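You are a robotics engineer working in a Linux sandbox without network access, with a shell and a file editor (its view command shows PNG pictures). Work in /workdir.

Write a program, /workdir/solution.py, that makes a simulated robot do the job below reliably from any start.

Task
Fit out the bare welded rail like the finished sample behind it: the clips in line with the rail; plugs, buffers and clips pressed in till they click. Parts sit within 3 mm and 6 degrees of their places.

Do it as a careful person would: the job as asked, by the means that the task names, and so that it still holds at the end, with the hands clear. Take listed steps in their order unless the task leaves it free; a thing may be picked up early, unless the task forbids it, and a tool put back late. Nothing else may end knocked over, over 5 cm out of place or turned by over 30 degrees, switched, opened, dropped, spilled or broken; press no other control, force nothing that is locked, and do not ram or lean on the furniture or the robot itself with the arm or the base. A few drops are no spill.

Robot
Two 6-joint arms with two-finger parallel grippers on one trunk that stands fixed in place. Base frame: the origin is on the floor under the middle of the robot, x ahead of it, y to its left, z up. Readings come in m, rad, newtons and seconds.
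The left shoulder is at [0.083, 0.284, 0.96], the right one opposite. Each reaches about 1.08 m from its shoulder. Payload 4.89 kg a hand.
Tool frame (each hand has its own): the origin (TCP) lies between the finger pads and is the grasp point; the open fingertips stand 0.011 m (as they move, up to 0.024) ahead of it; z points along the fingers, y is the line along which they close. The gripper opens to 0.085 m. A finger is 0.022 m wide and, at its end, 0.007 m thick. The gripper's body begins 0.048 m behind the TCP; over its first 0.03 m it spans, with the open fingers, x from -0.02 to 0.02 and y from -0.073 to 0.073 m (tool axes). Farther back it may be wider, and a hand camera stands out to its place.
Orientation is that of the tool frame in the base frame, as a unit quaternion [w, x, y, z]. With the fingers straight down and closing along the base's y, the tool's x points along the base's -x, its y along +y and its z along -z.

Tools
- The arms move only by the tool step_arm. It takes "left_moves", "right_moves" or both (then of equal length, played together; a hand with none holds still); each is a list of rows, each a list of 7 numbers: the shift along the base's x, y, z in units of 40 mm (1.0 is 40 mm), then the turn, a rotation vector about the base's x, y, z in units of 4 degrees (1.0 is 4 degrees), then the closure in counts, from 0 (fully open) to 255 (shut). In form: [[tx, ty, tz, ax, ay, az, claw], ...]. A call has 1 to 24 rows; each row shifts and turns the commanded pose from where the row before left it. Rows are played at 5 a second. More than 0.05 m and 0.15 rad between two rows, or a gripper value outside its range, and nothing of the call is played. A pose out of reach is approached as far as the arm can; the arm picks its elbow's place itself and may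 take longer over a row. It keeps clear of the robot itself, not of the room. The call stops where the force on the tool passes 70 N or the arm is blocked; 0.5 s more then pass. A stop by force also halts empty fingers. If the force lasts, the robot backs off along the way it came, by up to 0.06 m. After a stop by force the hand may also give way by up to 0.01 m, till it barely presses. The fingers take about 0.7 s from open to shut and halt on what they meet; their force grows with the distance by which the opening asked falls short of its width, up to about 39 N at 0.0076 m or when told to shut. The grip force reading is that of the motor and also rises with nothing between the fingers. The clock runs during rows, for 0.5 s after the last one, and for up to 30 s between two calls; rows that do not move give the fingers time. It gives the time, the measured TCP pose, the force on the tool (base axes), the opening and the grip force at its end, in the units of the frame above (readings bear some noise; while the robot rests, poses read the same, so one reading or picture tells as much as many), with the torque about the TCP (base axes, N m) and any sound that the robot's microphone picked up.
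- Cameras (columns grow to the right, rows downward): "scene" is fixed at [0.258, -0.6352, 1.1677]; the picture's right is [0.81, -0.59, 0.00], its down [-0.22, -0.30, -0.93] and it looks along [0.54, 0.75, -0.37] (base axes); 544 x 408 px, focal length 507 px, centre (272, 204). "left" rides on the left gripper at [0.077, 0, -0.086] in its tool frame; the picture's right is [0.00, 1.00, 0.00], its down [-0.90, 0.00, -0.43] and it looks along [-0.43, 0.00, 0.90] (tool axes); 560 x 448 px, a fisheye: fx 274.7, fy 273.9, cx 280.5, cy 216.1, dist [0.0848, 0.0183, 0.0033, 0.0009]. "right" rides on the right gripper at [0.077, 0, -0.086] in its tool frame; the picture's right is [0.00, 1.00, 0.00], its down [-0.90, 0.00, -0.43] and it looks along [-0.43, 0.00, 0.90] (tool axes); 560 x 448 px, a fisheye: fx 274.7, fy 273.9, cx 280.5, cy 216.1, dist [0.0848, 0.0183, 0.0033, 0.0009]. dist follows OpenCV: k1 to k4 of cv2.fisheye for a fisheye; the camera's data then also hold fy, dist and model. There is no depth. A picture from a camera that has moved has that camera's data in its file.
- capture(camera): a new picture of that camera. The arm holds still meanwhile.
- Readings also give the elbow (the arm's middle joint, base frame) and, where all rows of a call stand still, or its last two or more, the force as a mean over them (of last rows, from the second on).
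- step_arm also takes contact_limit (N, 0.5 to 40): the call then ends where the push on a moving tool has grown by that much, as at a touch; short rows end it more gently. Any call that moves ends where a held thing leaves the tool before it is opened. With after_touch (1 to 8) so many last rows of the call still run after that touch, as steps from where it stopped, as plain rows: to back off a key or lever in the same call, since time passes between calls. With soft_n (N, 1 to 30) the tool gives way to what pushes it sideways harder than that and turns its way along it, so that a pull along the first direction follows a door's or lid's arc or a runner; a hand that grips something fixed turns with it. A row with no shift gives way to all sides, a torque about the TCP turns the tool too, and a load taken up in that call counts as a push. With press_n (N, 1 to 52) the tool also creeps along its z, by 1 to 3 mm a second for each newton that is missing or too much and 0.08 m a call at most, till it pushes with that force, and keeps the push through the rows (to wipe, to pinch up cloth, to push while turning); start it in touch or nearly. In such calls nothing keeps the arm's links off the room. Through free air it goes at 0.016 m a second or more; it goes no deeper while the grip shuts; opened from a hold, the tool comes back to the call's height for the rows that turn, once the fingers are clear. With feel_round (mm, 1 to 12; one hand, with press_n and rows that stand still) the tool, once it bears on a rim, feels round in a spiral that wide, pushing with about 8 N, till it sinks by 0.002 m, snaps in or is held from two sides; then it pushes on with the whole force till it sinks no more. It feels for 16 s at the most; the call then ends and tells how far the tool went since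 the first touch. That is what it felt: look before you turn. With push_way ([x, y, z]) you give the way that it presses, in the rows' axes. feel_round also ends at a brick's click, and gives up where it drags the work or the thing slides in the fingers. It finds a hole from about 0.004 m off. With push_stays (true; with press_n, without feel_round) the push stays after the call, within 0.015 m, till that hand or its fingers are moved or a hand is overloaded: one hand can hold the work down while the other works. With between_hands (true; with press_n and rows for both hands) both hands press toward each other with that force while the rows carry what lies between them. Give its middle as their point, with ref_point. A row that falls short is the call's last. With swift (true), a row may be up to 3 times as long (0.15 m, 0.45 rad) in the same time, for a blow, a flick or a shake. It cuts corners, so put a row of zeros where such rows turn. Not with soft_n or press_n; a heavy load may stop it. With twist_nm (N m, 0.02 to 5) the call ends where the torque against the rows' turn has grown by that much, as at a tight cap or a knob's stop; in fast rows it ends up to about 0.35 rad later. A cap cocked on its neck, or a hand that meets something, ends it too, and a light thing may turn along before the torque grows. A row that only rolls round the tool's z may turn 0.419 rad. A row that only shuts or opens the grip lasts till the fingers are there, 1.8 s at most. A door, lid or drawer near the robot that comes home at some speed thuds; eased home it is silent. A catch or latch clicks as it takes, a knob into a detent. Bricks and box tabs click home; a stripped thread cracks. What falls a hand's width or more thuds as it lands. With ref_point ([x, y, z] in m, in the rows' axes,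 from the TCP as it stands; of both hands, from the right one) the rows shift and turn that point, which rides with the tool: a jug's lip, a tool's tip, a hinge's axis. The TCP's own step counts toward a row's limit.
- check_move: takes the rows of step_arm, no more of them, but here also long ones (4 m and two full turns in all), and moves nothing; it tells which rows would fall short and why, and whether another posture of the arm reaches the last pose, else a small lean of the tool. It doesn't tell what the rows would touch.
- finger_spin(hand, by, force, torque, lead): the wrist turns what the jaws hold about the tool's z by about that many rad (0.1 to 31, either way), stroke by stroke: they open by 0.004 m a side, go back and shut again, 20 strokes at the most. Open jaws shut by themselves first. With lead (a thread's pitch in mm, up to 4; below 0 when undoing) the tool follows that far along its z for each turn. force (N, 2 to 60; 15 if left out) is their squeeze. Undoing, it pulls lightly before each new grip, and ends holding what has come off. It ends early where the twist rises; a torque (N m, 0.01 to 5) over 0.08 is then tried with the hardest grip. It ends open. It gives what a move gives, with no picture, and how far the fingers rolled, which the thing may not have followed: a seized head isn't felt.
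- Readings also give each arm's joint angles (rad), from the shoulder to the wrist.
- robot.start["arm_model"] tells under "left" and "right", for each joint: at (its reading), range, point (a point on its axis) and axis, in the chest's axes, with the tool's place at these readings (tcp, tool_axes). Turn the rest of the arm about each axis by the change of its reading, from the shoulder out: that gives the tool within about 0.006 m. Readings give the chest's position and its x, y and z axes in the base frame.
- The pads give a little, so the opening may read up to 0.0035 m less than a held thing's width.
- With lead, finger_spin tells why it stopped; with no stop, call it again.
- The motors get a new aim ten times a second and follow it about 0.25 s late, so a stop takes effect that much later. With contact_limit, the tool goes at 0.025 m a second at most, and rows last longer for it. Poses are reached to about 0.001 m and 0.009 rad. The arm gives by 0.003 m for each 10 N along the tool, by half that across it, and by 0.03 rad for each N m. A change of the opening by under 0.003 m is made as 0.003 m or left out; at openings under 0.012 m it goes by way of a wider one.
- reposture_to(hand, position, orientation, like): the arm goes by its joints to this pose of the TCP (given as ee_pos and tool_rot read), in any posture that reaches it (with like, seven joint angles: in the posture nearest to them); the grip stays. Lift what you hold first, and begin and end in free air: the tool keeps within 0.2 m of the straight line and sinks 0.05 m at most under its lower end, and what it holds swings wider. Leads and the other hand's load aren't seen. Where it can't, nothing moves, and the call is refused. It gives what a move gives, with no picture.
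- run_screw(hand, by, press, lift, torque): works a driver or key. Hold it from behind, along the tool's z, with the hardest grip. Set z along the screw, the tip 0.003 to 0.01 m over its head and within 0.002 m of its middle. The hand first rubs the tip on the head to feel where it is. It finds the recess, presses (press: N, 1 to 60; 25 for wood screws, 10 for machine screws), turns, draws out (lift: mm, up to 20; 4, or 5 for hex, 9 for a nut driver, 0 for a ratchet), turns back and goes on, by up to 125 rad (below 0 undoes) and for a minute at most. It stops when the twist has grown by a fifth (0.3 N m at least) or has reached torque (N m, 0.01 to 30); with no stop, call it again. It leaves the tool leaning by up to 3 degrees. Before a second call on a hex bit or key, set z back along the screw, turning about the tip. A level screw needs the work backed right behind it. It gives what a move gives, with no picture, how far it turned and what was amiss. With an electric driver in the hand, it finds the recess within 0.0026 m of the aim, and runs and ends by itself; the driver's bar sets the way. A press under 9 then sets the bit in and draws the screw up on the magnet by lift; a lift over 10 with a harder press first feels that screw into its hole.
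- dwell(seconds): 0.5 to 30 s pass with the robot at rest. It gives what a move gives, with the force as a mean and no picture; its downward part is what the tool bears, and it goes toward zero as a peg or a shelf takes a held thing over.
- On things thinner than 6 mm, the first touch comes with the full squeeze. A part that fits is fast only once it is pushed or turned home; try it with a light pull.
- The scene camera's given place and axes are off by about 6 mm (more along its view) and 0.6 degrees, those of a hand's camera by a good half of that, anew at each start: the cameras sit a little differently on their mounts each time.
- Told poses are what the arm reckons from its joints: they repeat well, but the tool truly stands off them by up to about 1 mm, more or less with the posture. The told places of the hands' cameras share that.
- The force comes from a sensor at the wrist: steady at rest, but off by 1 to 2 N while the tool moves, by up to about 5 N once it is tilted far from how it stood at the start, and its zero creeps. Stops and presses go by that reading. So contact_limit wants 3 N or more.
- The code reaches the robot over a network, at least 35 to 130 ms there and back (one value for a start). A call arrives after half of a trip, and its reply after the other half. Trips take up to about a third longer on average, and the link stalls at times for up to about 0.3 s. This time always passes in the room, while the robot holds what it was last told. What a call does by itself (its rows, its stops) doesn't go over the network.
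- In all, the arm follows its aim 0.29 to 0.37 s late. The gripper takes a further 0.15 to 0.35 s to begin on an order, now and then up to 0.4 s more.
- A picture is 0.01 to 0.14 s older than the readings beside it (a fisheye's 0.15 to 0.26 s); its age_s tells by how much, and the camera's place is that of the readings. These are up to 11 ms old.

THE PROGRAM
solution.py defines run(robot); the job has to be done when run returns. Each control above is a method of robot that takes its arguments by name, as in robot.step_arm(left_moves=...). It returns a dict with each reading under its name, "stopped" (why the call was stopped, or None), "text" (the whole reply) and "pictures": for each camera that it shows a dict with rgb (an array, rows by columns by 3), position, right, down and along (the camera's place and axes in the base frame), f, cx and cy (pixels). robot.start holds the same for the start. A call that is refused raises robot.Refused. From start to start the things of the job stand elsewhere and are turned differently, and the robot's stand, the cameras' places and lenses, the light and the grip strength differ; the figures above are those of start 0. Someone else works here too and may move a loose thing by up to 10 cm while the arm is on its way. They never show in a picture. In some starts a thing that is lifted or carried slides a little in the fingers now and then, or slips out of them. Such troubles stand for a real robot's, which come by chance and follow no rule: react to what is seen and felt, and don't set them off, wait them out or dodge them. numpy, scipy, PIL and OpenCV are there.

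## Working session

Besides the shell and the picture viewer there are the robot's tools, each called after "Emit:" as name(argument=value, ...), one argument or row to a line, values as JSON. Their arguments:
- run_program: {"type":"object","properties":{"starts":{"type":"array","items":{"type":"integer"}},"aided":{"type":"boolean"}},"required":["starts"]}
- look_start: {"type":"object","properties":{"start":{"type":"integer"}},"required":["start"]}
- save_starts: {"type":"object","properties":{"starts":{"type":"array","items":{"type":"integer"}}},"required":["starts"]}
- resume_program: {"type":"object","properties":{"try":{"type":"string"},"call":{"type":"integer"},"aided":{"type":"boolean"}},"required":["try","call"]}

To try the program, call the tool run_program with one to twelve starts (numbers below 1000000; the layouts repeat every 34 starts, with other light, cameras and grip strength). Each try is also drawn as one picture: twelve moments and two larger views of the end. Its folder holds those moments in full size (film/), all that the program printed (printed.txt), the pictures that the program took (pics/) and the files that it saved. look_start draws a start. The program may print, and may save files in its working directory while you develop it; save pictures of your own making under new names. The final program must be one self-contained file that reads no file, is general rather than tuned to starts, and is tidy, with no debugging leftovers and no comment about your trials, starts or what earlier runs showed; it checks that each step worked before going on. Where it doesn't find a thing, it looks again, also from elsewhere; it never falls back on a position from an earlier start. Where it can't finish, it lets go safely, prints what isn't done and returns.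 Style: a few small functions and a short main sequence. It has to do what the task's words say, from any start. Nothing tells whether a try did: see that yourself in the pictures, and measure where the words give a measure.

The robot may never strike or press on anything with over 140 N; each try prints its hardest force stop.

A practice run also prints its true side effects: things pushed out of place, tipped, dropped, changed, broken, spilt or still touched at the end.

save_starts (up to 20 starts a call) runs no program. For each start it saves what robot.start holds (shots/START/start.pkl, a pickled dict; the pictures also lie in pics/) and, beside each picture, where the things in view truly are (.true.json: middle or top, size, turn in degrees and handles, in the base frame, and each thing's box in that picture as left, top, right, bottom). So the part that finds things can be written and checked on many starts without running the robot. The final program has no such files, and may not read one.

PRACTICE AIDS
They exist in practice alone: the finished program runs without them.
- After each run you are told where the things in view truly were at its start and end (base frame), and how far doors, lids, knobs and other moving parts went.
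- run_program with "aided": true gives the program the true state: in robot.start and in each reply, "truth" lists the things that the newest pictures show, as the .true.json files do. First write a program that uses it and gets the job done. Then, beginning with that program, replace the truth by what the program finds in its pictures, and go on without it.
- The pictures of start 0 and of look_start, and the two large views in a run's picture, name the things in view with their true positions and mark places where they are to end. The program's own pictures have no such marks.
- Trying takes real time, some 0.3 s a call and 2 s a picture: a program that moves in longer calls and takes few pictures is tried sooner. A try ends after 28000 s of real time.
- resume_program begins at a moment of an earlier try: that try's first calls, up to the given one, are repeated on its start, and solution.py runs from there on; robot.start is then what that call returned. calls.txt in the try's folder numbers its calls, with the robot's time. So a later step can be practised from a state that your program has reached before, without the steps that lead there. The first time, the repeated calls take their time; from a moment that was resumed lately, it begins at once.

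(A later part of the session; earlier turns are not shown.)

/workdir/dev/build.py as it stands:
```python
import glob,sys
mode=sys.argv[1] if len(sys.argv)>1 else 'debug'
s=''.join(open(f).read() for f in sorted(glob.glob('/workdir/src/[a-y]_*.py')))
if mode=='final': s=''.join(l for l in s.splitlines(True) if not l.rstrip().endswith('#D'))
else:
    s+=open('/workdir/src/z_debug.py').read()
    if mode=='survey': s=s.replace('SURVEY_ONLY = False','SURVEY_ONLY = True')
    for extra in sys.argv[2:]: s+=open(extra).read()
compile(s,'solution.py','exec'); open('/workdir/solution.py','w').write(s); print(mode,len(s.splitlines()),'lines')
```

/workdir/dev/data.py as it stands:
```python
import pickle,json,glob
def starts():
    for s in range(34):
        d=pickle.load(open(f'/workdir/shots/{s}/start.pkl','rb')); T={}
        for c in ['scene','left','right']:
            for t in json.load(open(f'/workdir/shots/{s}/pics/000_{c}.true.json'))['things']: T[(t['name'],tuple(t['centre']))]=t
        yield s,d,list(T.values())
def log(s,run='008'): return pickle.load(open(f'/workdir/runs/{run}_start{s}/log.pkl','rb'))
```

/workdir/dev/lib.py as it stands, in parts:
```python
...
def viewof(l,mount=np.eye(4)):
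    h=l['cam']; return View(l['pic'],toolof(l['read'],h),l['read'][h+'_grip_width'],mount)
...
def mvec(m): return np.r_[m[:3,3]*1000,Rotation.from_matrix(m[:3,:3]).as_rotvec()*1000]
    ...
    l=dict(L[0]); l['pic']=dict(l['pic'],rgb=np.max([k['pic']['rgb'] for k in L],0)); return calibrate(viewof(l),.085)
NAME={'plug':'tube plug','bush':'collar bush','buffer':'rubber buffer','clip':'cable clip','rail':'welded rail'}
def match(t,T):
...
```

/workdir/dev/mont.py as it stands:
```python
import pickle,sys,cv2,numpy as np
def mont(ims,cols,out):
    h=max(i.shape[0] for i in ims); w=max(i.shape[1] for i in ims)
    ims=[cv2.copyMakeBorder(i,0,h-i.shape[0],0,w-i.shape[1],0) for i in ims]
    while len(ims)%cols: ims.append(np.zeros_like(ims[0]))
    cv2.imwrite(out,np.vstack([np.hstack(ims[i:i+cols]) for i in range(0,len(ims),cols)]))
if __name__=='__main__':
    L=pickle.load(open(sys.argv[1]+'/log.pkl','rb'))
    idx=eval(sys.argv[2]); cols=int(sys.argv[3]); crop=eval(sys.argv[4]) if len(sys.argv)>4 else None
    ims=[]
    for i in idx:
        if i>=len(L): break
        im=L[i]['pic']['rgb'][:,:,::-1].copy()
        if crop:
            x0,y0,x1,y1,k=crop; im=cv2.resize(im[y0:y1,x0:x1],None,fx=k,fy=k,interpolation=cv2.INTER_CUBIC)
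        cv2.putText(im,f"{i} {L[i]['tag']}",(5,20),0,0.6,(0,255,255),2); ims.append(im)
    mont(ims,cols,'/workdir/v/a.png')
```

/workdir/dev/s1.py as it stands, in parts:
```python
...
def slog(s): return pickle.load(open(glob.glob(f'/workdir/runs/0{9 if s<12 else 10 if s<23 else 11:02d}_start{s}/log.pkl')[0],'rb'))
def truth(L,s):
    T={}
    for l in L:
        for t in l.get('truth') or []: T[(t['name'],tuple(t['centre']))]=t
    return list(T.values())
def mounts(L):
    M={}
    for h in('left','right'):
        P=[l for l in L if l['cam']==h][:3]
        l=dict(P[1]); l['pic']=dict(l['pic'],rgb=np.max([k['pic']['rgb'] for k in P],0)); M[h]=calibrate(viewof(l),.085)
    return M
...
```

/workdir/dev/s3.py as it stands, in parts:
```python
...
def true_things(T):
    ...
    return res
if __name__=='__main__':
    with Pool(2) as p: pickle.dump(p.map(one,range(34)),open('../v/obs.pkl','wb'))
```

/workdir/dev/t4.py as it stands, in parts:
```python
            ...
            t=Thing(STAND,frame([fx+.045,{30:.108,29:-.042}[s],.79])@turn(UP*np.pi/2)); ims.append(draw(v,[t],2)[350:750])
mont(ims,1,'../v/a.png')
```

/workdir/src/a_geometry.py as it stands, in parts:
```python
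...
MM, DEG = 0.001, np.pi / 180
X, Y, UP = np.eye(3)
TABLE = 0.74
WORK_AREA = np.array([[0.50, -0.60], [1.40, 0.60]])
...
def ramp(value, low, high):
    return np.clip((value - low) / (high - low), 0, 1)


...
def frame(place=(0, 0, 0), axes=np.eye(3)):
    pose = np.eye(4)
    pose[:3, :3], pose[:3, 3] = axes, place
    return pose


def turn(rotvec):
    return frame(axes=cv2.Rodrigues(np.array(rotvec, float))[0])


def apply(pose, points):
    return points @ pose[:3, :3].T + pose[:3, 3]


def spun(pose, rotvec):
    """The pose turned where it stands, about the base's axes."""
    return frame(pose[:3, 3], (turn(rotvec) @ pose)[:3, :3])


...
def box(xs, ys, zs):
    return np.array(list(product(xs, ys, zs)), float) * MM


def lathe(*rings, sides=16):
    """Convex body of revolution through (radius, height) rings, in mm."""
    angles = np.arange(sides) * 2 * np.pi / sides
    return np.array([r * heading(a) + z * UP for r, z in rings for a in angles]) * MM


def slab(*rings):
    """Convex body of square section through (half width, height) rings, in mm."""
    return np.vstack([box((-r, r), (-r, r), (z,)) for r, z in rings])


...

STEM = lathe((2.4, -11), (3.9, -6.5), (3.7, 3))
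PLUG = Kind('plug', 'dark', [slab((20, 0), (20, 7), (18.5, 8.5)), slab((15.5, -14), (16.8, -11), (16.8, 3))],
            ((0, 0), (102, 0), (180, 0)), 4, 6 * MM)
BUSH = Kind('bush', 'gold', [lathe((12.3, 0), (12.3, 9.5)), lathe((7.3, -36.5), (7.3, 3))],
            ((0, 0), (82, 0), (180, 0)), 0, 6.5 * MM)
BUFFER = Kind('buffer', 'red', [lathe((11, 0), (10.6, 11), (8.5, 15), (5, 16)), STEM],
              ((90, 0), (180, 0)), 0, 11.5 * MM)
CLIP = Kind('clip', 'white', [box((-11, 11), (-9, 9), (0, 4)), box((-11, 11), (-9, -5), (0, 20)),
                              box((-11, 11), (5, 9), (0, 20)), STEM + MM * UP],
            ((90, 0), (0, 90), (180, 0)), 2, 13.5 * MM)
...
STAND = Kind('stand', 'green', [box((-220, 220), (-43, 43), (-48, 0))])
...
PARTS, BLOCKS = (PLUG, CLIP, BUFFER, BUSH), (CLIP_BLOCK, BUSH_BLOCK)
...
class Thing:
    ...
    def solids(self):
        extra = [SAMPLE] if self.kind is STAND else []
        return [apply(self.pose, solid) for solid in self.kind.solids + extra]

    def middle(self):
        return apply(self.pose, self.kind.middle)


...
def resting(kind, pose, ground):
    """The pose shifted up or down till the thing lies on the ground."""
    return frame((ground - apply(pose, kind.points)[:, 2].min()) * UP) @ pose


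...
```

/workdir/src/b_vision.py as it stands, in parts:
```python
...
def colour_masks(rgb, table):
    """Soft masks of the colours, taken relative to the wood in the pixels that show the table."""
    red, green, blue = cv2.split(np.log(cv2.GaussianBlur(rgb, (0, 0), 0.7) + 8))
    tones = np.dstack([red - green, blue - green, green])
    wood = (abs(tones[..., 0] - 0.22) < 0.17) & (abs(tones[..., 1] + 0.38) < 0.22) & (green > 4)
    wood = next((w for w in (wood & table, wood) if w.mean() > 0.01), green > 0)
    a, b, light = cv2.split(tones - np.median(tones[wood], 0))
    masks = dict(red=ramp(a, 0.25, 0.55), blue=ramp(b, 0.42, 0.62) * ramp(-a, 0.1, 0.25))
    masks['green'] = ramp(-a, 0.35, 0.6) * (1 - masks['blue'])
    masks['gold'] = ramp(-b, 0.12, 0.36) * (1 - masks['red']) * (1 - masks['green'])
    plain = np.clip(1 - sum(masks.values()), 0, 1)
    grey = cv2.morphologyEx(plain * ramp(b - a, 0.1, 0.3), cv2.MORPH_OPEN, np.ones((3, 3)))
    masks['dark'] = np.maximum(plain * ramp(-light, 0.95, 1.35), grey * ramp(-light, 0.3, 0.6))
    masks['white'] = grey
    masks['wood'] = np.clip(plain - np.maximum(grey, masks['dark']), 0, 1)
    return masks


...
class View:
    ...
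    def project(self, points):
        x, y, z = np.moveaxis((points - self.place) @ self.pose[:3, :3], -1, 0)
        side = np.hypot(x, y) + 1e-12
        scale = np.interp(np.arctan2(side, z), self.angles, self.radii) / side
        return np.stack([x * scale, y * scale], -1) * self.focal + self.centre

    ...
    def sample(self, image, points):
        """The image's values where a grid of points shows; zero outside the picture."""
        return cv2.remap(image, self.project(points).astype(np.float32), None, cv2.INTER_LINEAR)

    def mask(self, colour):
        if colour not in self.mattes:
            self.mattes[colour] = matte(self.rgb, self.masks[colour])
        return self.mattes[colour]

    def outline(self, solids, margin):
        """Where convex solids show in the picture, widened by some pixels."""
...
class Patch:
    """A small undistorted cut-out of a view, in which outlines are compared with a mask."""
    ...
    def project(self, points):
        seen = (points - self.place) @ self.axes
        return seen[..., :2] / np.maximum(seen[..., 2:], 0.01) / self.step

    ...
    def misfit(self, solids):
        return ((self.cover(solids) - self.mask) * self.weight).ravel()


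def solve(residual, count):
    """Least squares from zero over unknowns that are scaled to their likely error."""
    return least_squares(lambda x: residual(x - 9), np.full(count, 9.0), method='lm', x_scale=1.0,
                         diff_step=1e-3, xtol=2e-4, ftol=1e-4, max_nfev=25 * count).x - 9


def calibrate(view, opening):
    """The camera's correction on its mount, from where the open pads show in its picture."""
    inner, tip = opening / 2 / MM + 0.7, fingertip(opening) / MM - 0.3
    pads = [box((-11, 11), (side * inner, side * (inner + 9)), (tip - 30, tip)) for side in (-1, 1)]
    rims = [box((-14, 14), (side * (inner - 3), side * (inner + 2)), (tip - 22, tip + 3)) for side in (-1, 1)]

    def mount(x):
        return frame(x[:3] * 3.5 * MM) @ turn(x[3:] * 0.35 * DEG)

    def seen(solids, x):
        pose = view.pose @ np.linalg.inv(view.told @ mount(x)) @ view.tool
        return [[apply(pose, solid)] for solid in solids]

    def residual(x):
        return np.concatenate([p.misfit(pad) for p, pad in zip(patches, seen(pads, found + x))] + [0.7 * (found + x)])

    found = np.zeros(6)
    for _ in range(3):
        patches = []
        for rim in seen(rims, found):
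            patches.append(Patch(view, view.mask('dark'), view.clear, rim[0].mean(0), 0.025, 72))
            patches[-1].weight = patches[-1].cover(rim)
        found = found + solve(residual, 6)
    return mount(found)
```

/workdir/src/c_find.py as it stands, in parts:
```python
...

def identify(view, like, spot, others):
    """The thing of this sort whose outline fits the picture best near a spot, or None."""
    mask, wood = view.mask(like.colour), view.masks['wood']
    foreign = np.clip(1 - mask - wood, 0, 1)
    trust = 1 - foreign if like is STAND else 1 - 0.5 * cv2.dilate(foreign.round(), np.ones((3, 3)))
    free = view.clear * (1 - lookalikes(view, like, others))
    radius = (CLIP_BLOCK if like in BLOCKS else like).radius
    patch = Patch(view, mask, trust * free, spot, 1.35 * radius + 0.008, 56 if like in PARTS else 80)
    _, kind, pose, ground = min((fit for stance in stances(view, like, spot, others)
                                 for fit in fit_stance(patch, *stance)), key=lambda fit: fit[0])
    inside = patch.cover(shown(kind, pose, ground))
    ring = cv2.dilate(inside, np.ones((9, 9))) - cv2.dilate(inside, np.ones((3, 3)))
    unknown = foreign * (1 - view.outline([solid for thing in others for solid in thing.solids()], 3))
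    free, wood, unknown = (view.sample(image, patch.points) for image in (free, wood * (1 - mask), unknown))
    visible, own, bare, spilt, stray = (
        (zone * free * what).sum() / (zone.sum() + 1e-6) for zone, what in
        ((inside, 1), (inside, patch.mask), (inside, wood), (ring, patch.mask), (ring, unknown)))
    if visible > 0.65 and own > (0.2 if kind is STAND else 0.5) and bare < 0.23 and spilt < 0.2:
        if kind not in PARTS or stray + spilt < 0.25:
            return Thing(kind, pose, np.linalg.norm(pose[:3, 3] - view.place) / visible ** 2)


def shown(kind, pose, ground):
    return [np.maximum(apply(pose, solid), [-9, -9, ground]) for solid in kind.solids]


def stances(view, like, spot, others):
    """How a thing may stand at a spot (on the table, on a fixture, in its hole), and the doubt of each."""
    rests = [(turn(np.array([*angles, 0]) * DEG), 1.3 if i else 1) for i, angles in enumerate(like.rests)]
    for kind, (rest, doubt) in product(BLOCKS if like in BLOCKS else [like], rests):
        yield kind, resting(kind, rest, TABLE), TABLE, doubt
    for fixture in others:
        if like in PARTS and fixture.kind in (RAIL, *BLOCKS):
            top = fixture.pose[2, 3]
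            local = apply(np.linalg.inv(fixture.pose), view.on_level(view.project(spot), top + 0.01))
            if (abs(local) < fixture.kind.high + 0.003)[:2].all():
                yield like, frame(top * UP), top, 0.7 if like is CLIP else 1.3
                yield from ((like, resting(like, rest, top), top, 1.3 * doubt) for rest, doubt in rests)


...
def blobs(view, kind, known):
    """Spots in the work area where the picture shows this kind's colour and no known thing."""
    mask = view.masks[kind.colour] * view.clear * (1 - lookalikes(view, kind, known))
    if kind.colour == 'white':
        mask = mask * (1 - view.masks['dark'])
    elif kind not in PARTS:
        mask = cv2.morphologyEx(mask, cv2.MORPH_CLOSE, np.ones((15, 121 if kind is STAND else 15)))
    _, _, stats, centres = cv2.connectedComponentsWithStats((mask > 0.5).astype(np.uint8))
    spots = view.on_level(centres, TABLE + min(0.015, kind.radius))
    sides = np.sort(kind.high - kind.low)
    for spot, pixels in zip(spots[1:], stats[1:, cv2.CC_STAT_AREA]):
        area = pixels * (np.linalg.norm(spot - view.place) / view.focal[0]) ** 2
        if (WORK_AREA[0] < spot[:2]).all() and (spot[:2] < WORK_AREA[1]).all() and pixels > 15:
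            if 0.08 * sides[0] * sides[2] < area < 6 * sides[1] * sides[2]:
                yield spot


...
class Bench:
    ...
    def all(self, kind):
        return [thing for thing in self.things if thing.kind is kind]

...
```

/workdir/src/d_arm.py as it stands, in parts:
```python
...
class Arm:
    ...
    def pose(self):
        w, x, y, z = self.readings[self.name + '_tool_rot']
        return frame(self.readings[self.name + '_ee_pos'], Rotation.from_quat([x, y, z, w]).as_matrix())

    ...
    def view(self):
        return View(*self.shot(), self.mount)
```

```bash
cd /workdir/dev; cat > s5.py <<'EOF'
from s1 import *
src=open('/workdir/src/b_vision.py').read(); src=src[src.index('def calibrate'):]
R=pickle.load(open('../v/obs.pkl','rb'))
def bundle(obs):
    def mt(x): return frame(x[:3]*MM)@turn(x[3:]*MM)
    def res(x):
        o=[]
        for n,told,p,ray in obs:
            q=apply(np.linalg.inv(told@mt(x)),p); d=np.linalg.norm(q); o+=list((q/d-ray)*d*1000/0.7)
        return np.r_[o,x[:3]/3,x[3:]/5]
    return mt(least_squares(res,np.zeros(6),loss='soft_l1').x)
VAR=[(.7,.5,11),(.7,1.2,11),(.7,0,10.5),(.7,0,11.5)]
def one(s):
    L=slog(s); out=[]
    for h in('left','right'):
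        P=[l for l in L if l['cam']==h][:3]; l=dict(P[1]); l['pic']=dict(l['pic'],rgb=np.max([k['pic']['rgb'] for k in P],0)); v=viewof(l); B=bundle(R[s][h][1]); o=[]
        for a,b,c in VAR:
            g=dict(globals()); exec(src.replace('+ 0.7,',f'+ {a},').replace('- 0.3\n',f'+ {b}\n').replace('box((-11, 11)',f'box((-{c}, {c})'),g); M=g['calibrate'](v,.085)
            Pt=np.array([0,-.0335,.1205]); o.append(np.r_[(apply(np.linalg.inv(M),Pt)-apply(np.linalg.inv(B),Pt))*1000,mvec(M)])
        out.append(o)
    return out
with Pool(2) as p: A=np.concatenate(p.map(one,range(34)))
for i,v in enumerate(VAR): print(v,A[:,i].mean(0),A[:,i,:3].std(0))
EOF
export OMP_NUM_THREADS=1 OPENBLAS_NUM_THREADS=1; time python3 s5.py
```

```text
(0.7, 0.5, 11) [ 0.3   1.45 -0.2  -0.03 -1.14 -0.56  2.34 -0.58 -0.19] [0.72 0.84 0.75]
(0.7, 1.2, 11) [ 0.3   1.74 -0.81 -0.03 -1.42  0.06  2.48 -0.61 -0.17] [0.72 0.83 0.75]
(0.7, 0, 10.5) [ 0.3   1.36  0.62 -0.04 -1.09 -1.38  2.07 -0.47 -0.23] [0.71 0.84 0.73]
(0.7, 0, 11.5) [ 0.31  1.09 -0.15  0.01 -0.77 -0.61  2.44 -0.91 -0.22] [0.73 0.83 0.77]
real	0m47.770s
user	1m23.062s
sys	0m1.401s
```

```bash
cd /workdir/dev; sed -i "s/^VAR=.*/VAR=[(.7,-.3,(-12,10)),(.6,0,(-12,10)),(.6,-.3,(-12,11)),(.5,0,(-12.5,11))]/; s/f'box((-{c}, {c})'/f'box({c}'/; s/\[0,-.0335,.1205\]/[0,.028,.12]/" s5.py; export OMP_NUM_THREADS=1 OPENBLAS_NUM_THREADS=1; time python3 s5.py
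```

```text
(0.7, -0.3, (-12, 10)) [ 0.29  0.28 -0.06  0.01 -0.   -0.81  2.15 -0.87 -0.18] [0.71 0.83 0.76]
(0.6, 0, (-12, 10)) [ 0.29  0.34 -0.63 -0.   -0.05 -0.25  2.22 -0.81 -0.15] [0.71 0.83 0.75]
(0.6, -0.3, (-12, 11)) [ 0.29  0.39 -0.5   0.01 -0.15 -0.36  1.84 -0.96 -0.18] [0.72 0.81 0.77]
(0.5, 0, (-12.5, 11)) [ 0.29  0.05 -1.36  0.02  0.15  0.51  1.53 -1.05 -0.27] [0.72 0.84 0.79]
real	0m57.982s
user	1m40.419s
sys	0m1.609s
```

```bash
cd /workdir; sed -i "s/pads = \[box((-11, 11), (side/pads = [box((-12.2, 9.8), (side/" src/b_vision.py; cd dev; cat > s6.py <<'EOF'
from s3 import *
def patches(s,kinds):
    L=slog(s); M=mounts(L); TT=truth(L,s); T=true_things(TT); out=[]
    for t in TT:
        if t['name']=='rubber buffer' and abs(t['tilt']-90)<5:
            p=turn(t['yaw']*DEG*UP)@turn([0,np.pi/2,0]); p[:3,3]=np.array(t['centre'])-p[:3,:3]@BUFFER.middle; T.append(Thing(BUFFER,resting(BUFFER,p,TABLE)))
    for l in L:
        if not l['cam']: continue
        v=viewof(l,M[l['cam']])
        for t in T:
            if t.kind in kinds and v.sample(v.clear,apply(t.pose,t.kind.points)[None]).min()>.99 and np.linalg.norm(t.middle()-v.place)<.42:
                others=[o for o in T if o is not t]
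                if v.sample(v.outline([x for o in others for x in o.solids()],3),apply(t.pose,t.kind.points)[None]).max()>0: continue
                f=identify(v,t.kind,t.middle(),others)
                if f: out.append((t.kind.name,Patch(v,v.mask(t.kind.colour),v.clear*(1-v.outline([x for o in others for x in o.solids()],2)),t.middle(),1.35*t.kind.radius+.008),t.pose,f.pose,cv2.getRectSubPix(v.rgb,(50,50),tuple(map(float,v.project(t.middle()))))))
    return out
def one(s): return patches(s,(PLUG,BUFFER,BUSH))
if __name__=='__main__':
    with Pool(2) as p: pickle.dump(sum(p.map(one,range(0,34,2)),[]),open('../v/pa.pkl','wb'))
EOF
cat > s7.py <<'EOF'
from lib import *
A=pickle.load(open('../v/pa.pkl','rb'))
def octa(*rings): return np.array([[sx*a,sy*b,z] for r,c,z in rings for a,b in((r,r-c),(r-c,r)) for sx in(-1,1) for sy in(-1,1)])*MM
MOD={'plug':(lambda q:[octa((q[0],q[1],q[6]),(q[0],q[1],q[2]),(q[3],q[1],8.5)),octa((q[4],q[7],-14),(q[5],q[7],-11),(q[5],q[7],3))],[20,1,7,18.5,15.5,16.8,0,1]),
'bush':(lambda q:[lathe((q[0],q[1]),(q[0],q[2])),lathe((q[3],-36.5),(q[3],3))],[12.3,0,9.5,7.3]),
'buffer':(lambda q:[lathe((q[0],0),(q[1],11),(q[2],q[3]-1),(5,q[3])),lathe((q[4],q[5]),(q[6],-6.5),(q[7],3))],[11,10.6,8.5,16,2.4,-11,3.9,3.7])}
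for name,(mod,q) in MOD.items():
    P=[a for a in A if a[0]==name and abs(a[2][2,2]-a[3][2,2])<.2][:50]; q=np.array(q,float); poses=[a[3] for a in P]; print(name,len(P),sum(a[0]==name for a in A))
    for it in range(3):
        f=lambda x: np.concatenate([a[1].misfit([apply(p,s) for s in mod(q+x)]) for a,p in zip(P,poses)]+[x*1.0])
        c0=(f(0*q)**2).sum(); x=solve(f,len(q)); c1=(f(x)**2).sum(); q=q+x; print(q,c0/len(P),c1/len(P))
        mv=lambda p,x: frame([x[0]*MM,x[1]*MM,0])@spun(p,x[2]*.05*UP)
        poses=[mv(p,solve(lambda x:np.append(a[1].misfit([apply(mv(p,x),s) for s in mod(q)]),.02*x),3)) for a,p in zip(P,poses)]
EOF
export OMP_NUM_THREADS=1 OPENBLAS_NUM_THREADS=1; time python3 s6.py; time python3 s7.py
```

```text
plug 50 64
[19.93  2.7   6.3  17.8  15.14 16.52  0.71  1.64] 8.906076951163506 6.449935378367111
[19.98  2.84  6.19 17.45 15.13 16.56  0.85  1.83] 6.316715437891028 6.301090440849075
[19.99  2.86  6.15 17.26 15.13 16.58  0.87  1.89] 6.294505505733659 6.291486286701489
bush 50 58
[12.34 -0.29  9.17  7.45] 7.84640546357753 7.706289908626891
[12.34 -0.52  8.9   7.51] 7.396209890815741 7.330703360685018
[12.35 -0.74  8.68  7.56] 7.274655887095472 7.229168621234064
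buffer 50 71
[ 11.13  10.96   8.35  16.33   2.61 -10.34   4.39   5.96] 6.917066907278195 4.658387314707827
[ 11.07  11.01   8.32  16.48   2.65 -10.18   4.29   6.42] 4.373316259214011 4.243543500157087
[ 11.02  11.05   8.34  16.58   2.63 -10.08   4.24   6.42] 4.154717460637791 4.087507601739872
real	1m19.407s
user	2m7.259s
sys	0m1.862s

real	1m26.404s
user	1m17.885s
sys	0m1.239s
```

```bash
cd /workdir; python3 - <<'EOF'
p='src/a_geometry.py'; s=open(p).read()
s=s.replace('''    """Convex body of square section through (half width, height) rings, in mm."""
    return np.vstack([box((-r, r), (-r, r), (z,)) for r, z in rings])''','''    """Convex body of square section with blunt corners through (half width, height) rings, in mm."""
    return np.vstack([box((-a, a), (-b, b), (z,)) for r, z in rings for a, b in ((r, r - 2.5), (r - 2.5, r))])''')
s=s.replace("STEM = lathe((2.4, -11), (3.9, -6.5), (3.7, 3))","STEM = lathe((2.6, -10.5), (4.1, -6.5), (4.1, 3))")
s=s.replace("[slab((20, 0), (20, 7), (18.5, 8.5)), slab((15.5, -14), (16.8, -11), (16.8, 3))]","[slab((20, 0), (20, 6), (17.4, 8.5)), slab((15.2, -14), (16.6, -11), (16.6, 3))]")
s=s.replace("lathe((11, 0), (10.6, 11), (8.5, 15), (5, 16))","lathe((11, 0), (10.9, 11), (8.4, 15.3), (5, 16))")
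s=s.replace("STEM + MM * UP]","STEM + 0.5 * MM * UP]")
open(p,'w').write(s)
EOF
cd dev; cat > s2.py <<'EOF'
from s1 import *
src=open('/workdir/src/c_find.py').read()
src=src[src.index('def identify'):src.index('def shown')].replace("    if visible >","    print('   ',kind.name,apply(pose,kind.middle),'T%.0f'%np.degrees(np.arccos(pose[2,2])),np.array([visible,own,bare,spilt,stray])); IMS.append(np.hstack([patch.mask,inside,patch.weight,unknown]))\n    if visible >")
IMS=[]; exec(src)
CASES=eval(sys.argv[1])
out=[]
for s,k,p in CASES:
    L=slog(s); M=mounts(L); P=[l for l in L if l['cam'] and l['tag']!='start']; V=[viewof(l,M[l['cam']]) for l in P]; p=np.array(p)
    print(s,k.name)
    for i,v in enumerate(V[:5]):
        u=v.project(p)
        B=[b for b in blobs(v,k,[]) if np.linalg.norm(b-p)<.04]; print('  view',i,u,B)
        if not B: continue
        n=len(IMS); identify(v,k,B[0] if B else p,[])
        c=cv2.getRectSubPix(v.rgb[...,::-1].astype(np.uint8),(56,56),tuple(map(float,u)))
        out.append(cv2.resize(np.hstack([c,np.dstack([IMS[-1]*255]*3).astype(np.uint8)]),None,fx=2.5,fy=2.5))
mont(out,2,'../v/a.png')
EOF
python3 s2.py "[(13,PLUG,[.65,-.13,.76]),(13,CLIP,[.69,.59,.75]),(1,PLUG,[.57,.19,.75]),(24,PLUG,[.741,.013,.751])]"
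```

```text
13 plug
  view 0 [19.25  2.06] [array([ 0.66, -0.14,  0.76])]
    plug [ 0.65 -0.13  0.76] T102 [0.68 0.63 0.03 0.08 0.  ]
  view 1 [41.47 96.49] []
  view 2 [334.96 -39.58] []
  view 3 [329.15  75.17] []
  view 4 [ 48.93 371.84] []
13 clip
  view 0 [570.92  42.81] []
  view 1 [556.11 132.72] []
  view 2 [684.95  92.92] []
  view 3 [665.19 154.83] []
  view 4 [6.55 2.28] [array([0.7 , 0.57, 0.76])]
    clip [0.69 0.59 0.75] T90 [0.79 0.68 0.05 0.18 0.02]
1 plug
  view 0 [ 293.97 -146.98] []
  view 1 [290.91 -14.72] []
  view 2 [618.46 -51.25] []
  view 3 [573.66  42.93] []
  view 4 [  7.5  309.03] [array([0.57, 0.18, 0.76])]
    plug [0.57 0.19 0.75] T0 [0.76 0.56 0.02 0.06 0.01]
24 plug
  view 0 [151.6  44.9] [array([0.74, 0.01, 0.76])]
    plug [0.74 0.01 0.75] T0 [1.   0.93 0.06 0.02 0.  ]
  view 1 [153.14 152.97] [array([0.74, 0.01, 0.76])]
    plug [0.74 0.01 0.75] T0 [1.   0.93 0.07 0.02 0.  ]
  view 2 [430.28  44.33] [array([0.74, 0.01, 0.76])]
    plug [0.74 0.01 0.75] T0 [1.   0.93 0.06 0.01 0.  ]
  view 3 [425.62 150.53] [array([0.74, 0.01, 0.76])]
    plug [0.74 0.01 0.75] T0 [1.   0.93 0.06 0.01 0.  ]
  view 4 [386.48  67.67] [array([0.74, 0.01, 0.76])]
    plug [0.74 0.01 0.75] T0 [1.   0.75 0.03 0.02 0.05]
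```

View /workdir/v/a.png

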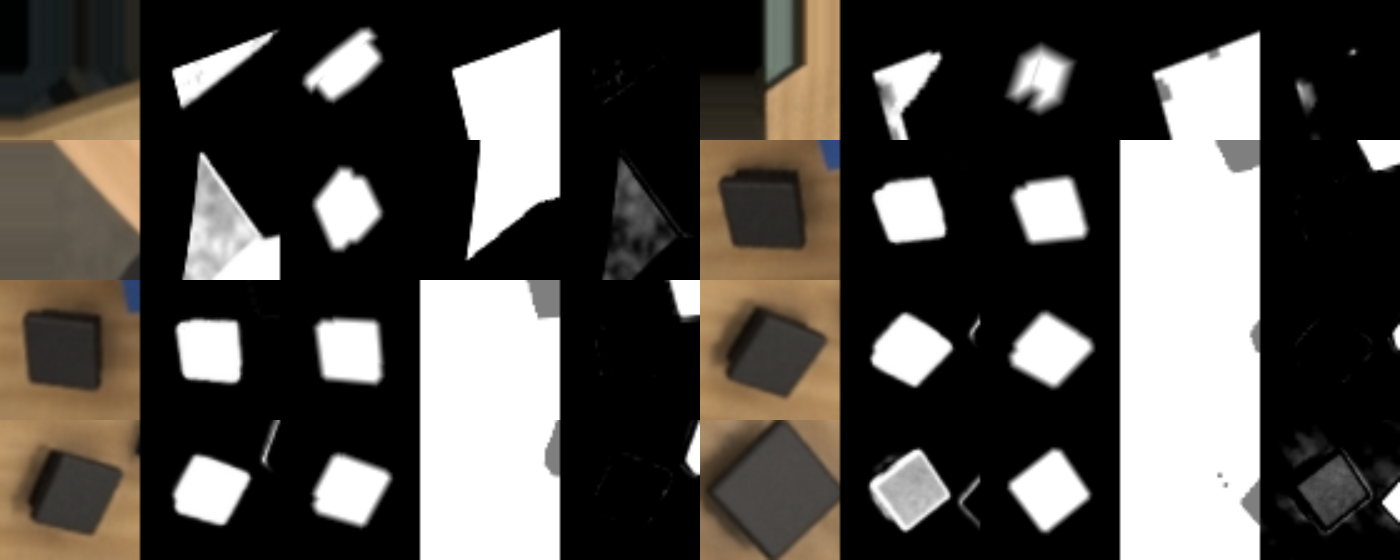

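```bash
cd /workdir; python3 - <<'EOF'
p='src/c_find.py'; s=open(p).read()
a=s.index("    unknown = foreign"); b=s.index("def shown")
s=s[:a]+'''    backing = np.max([wood, 1 - view.clear, view.outline([s for thing in others for s in thing.solids()], 3)], 0)
    free, wood, backing = (view.sample(image, patch.points) for image in (free, wood * (1 - mask), backing))
    visible, own, bare, spilt, backed = (
        (zone * what).sum() / (zone.sum() + 1e-6) for zone, what in
        ((inside, free), (inside, free * patch.mask), (inside, free * wood), (ring, free * patch.mask), (ring, backing)))
    if visible > 0.65 and own > (0.2 if kind is STAND else 0.5) and bare < 0.23 and spilt < 0.2:
        if kind not in PARTS or backed > 0.72:
            return Thing(kind, pose, np.linalg.norm(pose[:3, 3] - view.place) / visible ** 2)


'''+s[b:]
s=s.replace("rests = [(turn(np.array([*angles, 0]) * DEG), 1.3 if i else 1) for i, angles in enumerate(like.rests)]","rests = [(turn(np.array([*angles, 0]) * DEG), 1 + 0.3 * i) for i, angles in enumerate(like.rests)]")
open(p,'w').write(s)
p='src/b_vision.py'; s=open(p).read()
s=s.replace("grey * ramp(-light, 0.3, 0.6)","grey * ramp(-light, 0.2, 0.45)")
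open(p,'w').write(s)
EOF
cd dev; export OMP_NUM_THREADS=1 OPENBLAS_NUM_THREADS=1; time python3 s1.py; cat t7.py
```

```text
0 n5 27s rail [-0.68 -3.17  0.6 ] bush [ 1.97 -3.97  0.  ] y0 T0/0; bush [ 2.   -3.67  0.  ] y-0 T0/0; buffer [ 2.83 -3.72  0.  ] y-2 T90/90
1 n5 27s rail [1.25 0.08 0.13] bush [-2.2  -4.23  0.  ] y0 T0/0; buffer [-0.88 -6.45  0.  ] y4 T90/90
2 n5 20s rail [-0.57  0.71 -0.67] plug [-3.02  3.1   0.25] y1 T0/0
3 n5 32s rail [-0.7   1.84  0.16] bush [-4.13 -1.98  0.  ] y0 T0/0; bush [-5.69 -1.71  0.  ] y-0 T0/0; buffer [-7.89 -5.29  0.  ] y-5 T90/90; clip [-5.3  -0.77  0.  ] y-2 T0/0; clip [-4.69 -0.46  0.  ] y2 T90/90
4 n5 32s rail [ 0.77 -1.48  0.07] 
5 n5 19s rail [ 0.77 -0.79  0.15] 
6 n5 21s rail [ 0.64  0.27 -0.16] 
7 n5 20s rail [-0.38  0.41  0.26] 
8 n5 23s rail [ 0.56  0.2  -0.1 ] 
9 n5 29s rail [1.   1.14 0.88] plug [-1.43 -5.53  0.25] y-1 T0/0; clip [0.99 4.59 0.  ] y-2 T0/0
10 n5 25s rail [-1.36 -1.25 -0.07] 
11 n5 24s rail [-0.31 -0.29  0.07] clip [-1.29  3.86  0.  ] y-2 T0/0
12 n5 26s rail [0.65 0.15 0.68] 
13 n5 26s rail [-0.7   1.03  0.38] bush [-2.61 -3.9   0.  ] y-0 T0/0; buffer [-6.46 -6.92  0.  ] y-4 T90/90; plug [ 3.37 -2.42  0.25] y-0 T0/0
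14 n5 27s rail [ 0.4  -0.61 -0.54] buffer [ 4.23  4.   -3.  ] y-123 T90/121; clip [2.48 3.25 0.  ] y3 T0/0
15 n5 22s rail [-1.14 -0.14  0.36] 
16 n5 24s rail [ 2.25 -0.64 -0.03] bush block [ 0.53 -4.51  0.  ] y0 T0/0; buffer [-2.85 -4.43  0.  ] y0 T90/90; buffer [-2.92 -3.95  0.  ] y2 T90/90
17 n5 22s rail [ 0.15  1.06 -0.5 ] bush [-3.9  -1.29  0.  ] y0 T0/0; bush [-4.51  1.44  0.  ] y-0 T0/0; buffer [-4.07 -0.59  0.  ] y-3 T90/90; buffer [-5.12 -0.11  0.  ] y-2 T90/90; plug [-4.02  1.14  0.25] y-1 T0/0
18 n5 30s rail [-0.2  -1.1   0.18] 
19 n5 39s rail [ 1.25  0.31 -0.27] buffer [-2.08 -3.98  0.  ] y2 T90/90; buffer [-3.19 -4.5   0.  ] y1 T90/90; plug [-1.99 -3.49  0.25] y-1 T0/0; clip [-0.75 -4.47  0.  ] y-2 T0/0
20 n5 24s rail [ 0.37 -0.92  0.  ] 
21 n5 30s rail [-1.11 -0.11 -0.58] 
22 n5 28s rail [-0.05 -0.76 -0.28] clip [2.57 3.9  0.  ] y-2 T0/0
23 n5 24s rail [-0.42 -0.14  0.15] 
24 n5 27s rail [ 0.25  0.42 -0.26] buffer [-4.33 -1.73  0.  ] y-65 T90/90
25 n5 35s rail [0.96 0.75 0.07] 
26 n5 22s rail [ 0.42 -0.03  0.07] 
27 n5 26s rail [ 0.48 -0.94  0.41] 
28 n5 30s rail [-1.71  0.63  0.22] clip block [-4.75  1.92  0.  ] y1 T0/0; buffer [-0.31 -5.08  0.  ] y-1 T90/90
29 n5 27s rail [1.06 0.02 0.25] plug [ 4.08 -1.21  0.25] y-0 T0/0
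30 n5 23s rail [ 0.28 -0.09  0.04] 
31 n5 17s rail [ 0.01 -0.71 -0.02] 
32 n5 18s rail [ 0.49  0.76 -0.81] FALSE clip [1.35 0.41 0.75] T90
33 n5 21s rail [1.47 0.15 1.19] 
# offline planning on true layouts
from lib import *
KIND={'tube plug':PLUG,'collar bush':BUSH,'rubber buffer':BUFFER,'cable clip':CLIP,'welded rail':RAIL,'clip block':CLIP_BLOCK,'bush block':BUSH_BLOCK}
def world(s,d,T):
    b=Bench()
    for t in T:
        k=KIND[t['name']]; R=turn(t['yaw']*DEG*UP)
        if t['tilt']>45: R=(turn((t['yaw']+90)*DEG*UP) if k is BUFFER else R)@turn(90*DEG*X)
        b.things.append(Thing(k,frame(np.array(t['centre'])-apply(R,k.middle))@R))
    r=b.one(RAIL); r.pose[2,3]=.78; far=max(apply(r.pose,RAIL.points)[:,0].max()+.06,r.pose[0,3]+.13)
    b.things.append(Thing(STAND,frame([far+.043,r.pose[1,3],.788])@turn(np.pi/2*UP)))
    b.on_table=lambda p:p[:,0].min()>min(t.pose[0,3] for t in b.things)-.06
    b.seats=sorted([Seat(PLUG,m) for m in MOUTHS]+[Seat(k,HOLES[i]*X,i) for i,k in enumerate([CLIP,BUSH,BUFFER,CLIP,BUFFER,BUSH])],key=lambda s:PARTS.index(s.kind))
    rd={h+k:v for h,y in(('left',.5),('right',-.5)) for k,v in(('_ee_pos',[.5,y,1.05]),('_tool_rot',[0,0,1,0]))}
    return b,[Arm(None,h,rd) for h in('left','right')]
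def lean(p): return np.degrees(np.arcsin(-p[2,0]))
def one(a):
    b,arms=world(*a); out=[]; t=time.time()
    for _ in range(20):
        todo=[s for s in b.seats if not s.filled]; move=None
        for kind,ind in product(PARTS,(0,1)):
            seats=[s for s in todo if s.kind is kind]
            ms=[(plan(b,arms,p,seats,ind),p) for p in b.all(kind) if seats]
            move,part=min((m for m in ms if m[0]),key=lambda m:m[0].cost,default=(None,None))
            if move: break
        if not move: break
        if move.seat: move.seat.filled=True; b.things.remove(part)
        else: part.pose=move.goal
        out.append(f"{kind.name[:3]}{move.arm.name[0].upper()}{'' if move.seat else '*'}{lean(move.pick):.0f}/{move.cost:.1f}")
    return f"{a[0]} {time.time()-t:.0f}s "+' '.join(out)+(' LEFT '+str([(s.kind.name,s.hole,len(b.all(s.kind))) for s in todo]) if todo else '')
if __name__=='__main__':
    from multiprocessing import Pool
    cv2.setNumThreads(1); S=[int(x) for x in sys.argv[1:]]
    with Pool(2) as p:
        for r in p.imap(one,[a for a in data.starts() if not S or a[0] in S]): print(r,flush=True)
real	7m24.194s
user	11m12.242s
sys	0m4.172s
```

```bash
cd /workdir; python3 - <<'EOF'
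p='src/c_find.py'; s=open(p).read()
s=s.replace('''        if (WORK_AREA[0] < spot[:2]).all() and (spot[:2] < WORK_AREA[1]).all() and pixels > 15:''','''        if (WORK_AREA[0] < spot[:2]).all() and (spot[:2] < [back, WORK_AREA[1, 1]]).all() and pixels > 15:''')
s=s.replace('''    sides = np.sort(kind.high - kind.low)
''','''    sides = np.sort(kind.high - kind.low)
    back = min([WORK_AREA[1, 0]] + [thing.pose[0, 3] + 0.06 for thing in known if thing.kind is STAND])
''')
open(p,'w').write(s)
EOF
python3 dev/build.py debug
```

```text
debug 1196 lines
```

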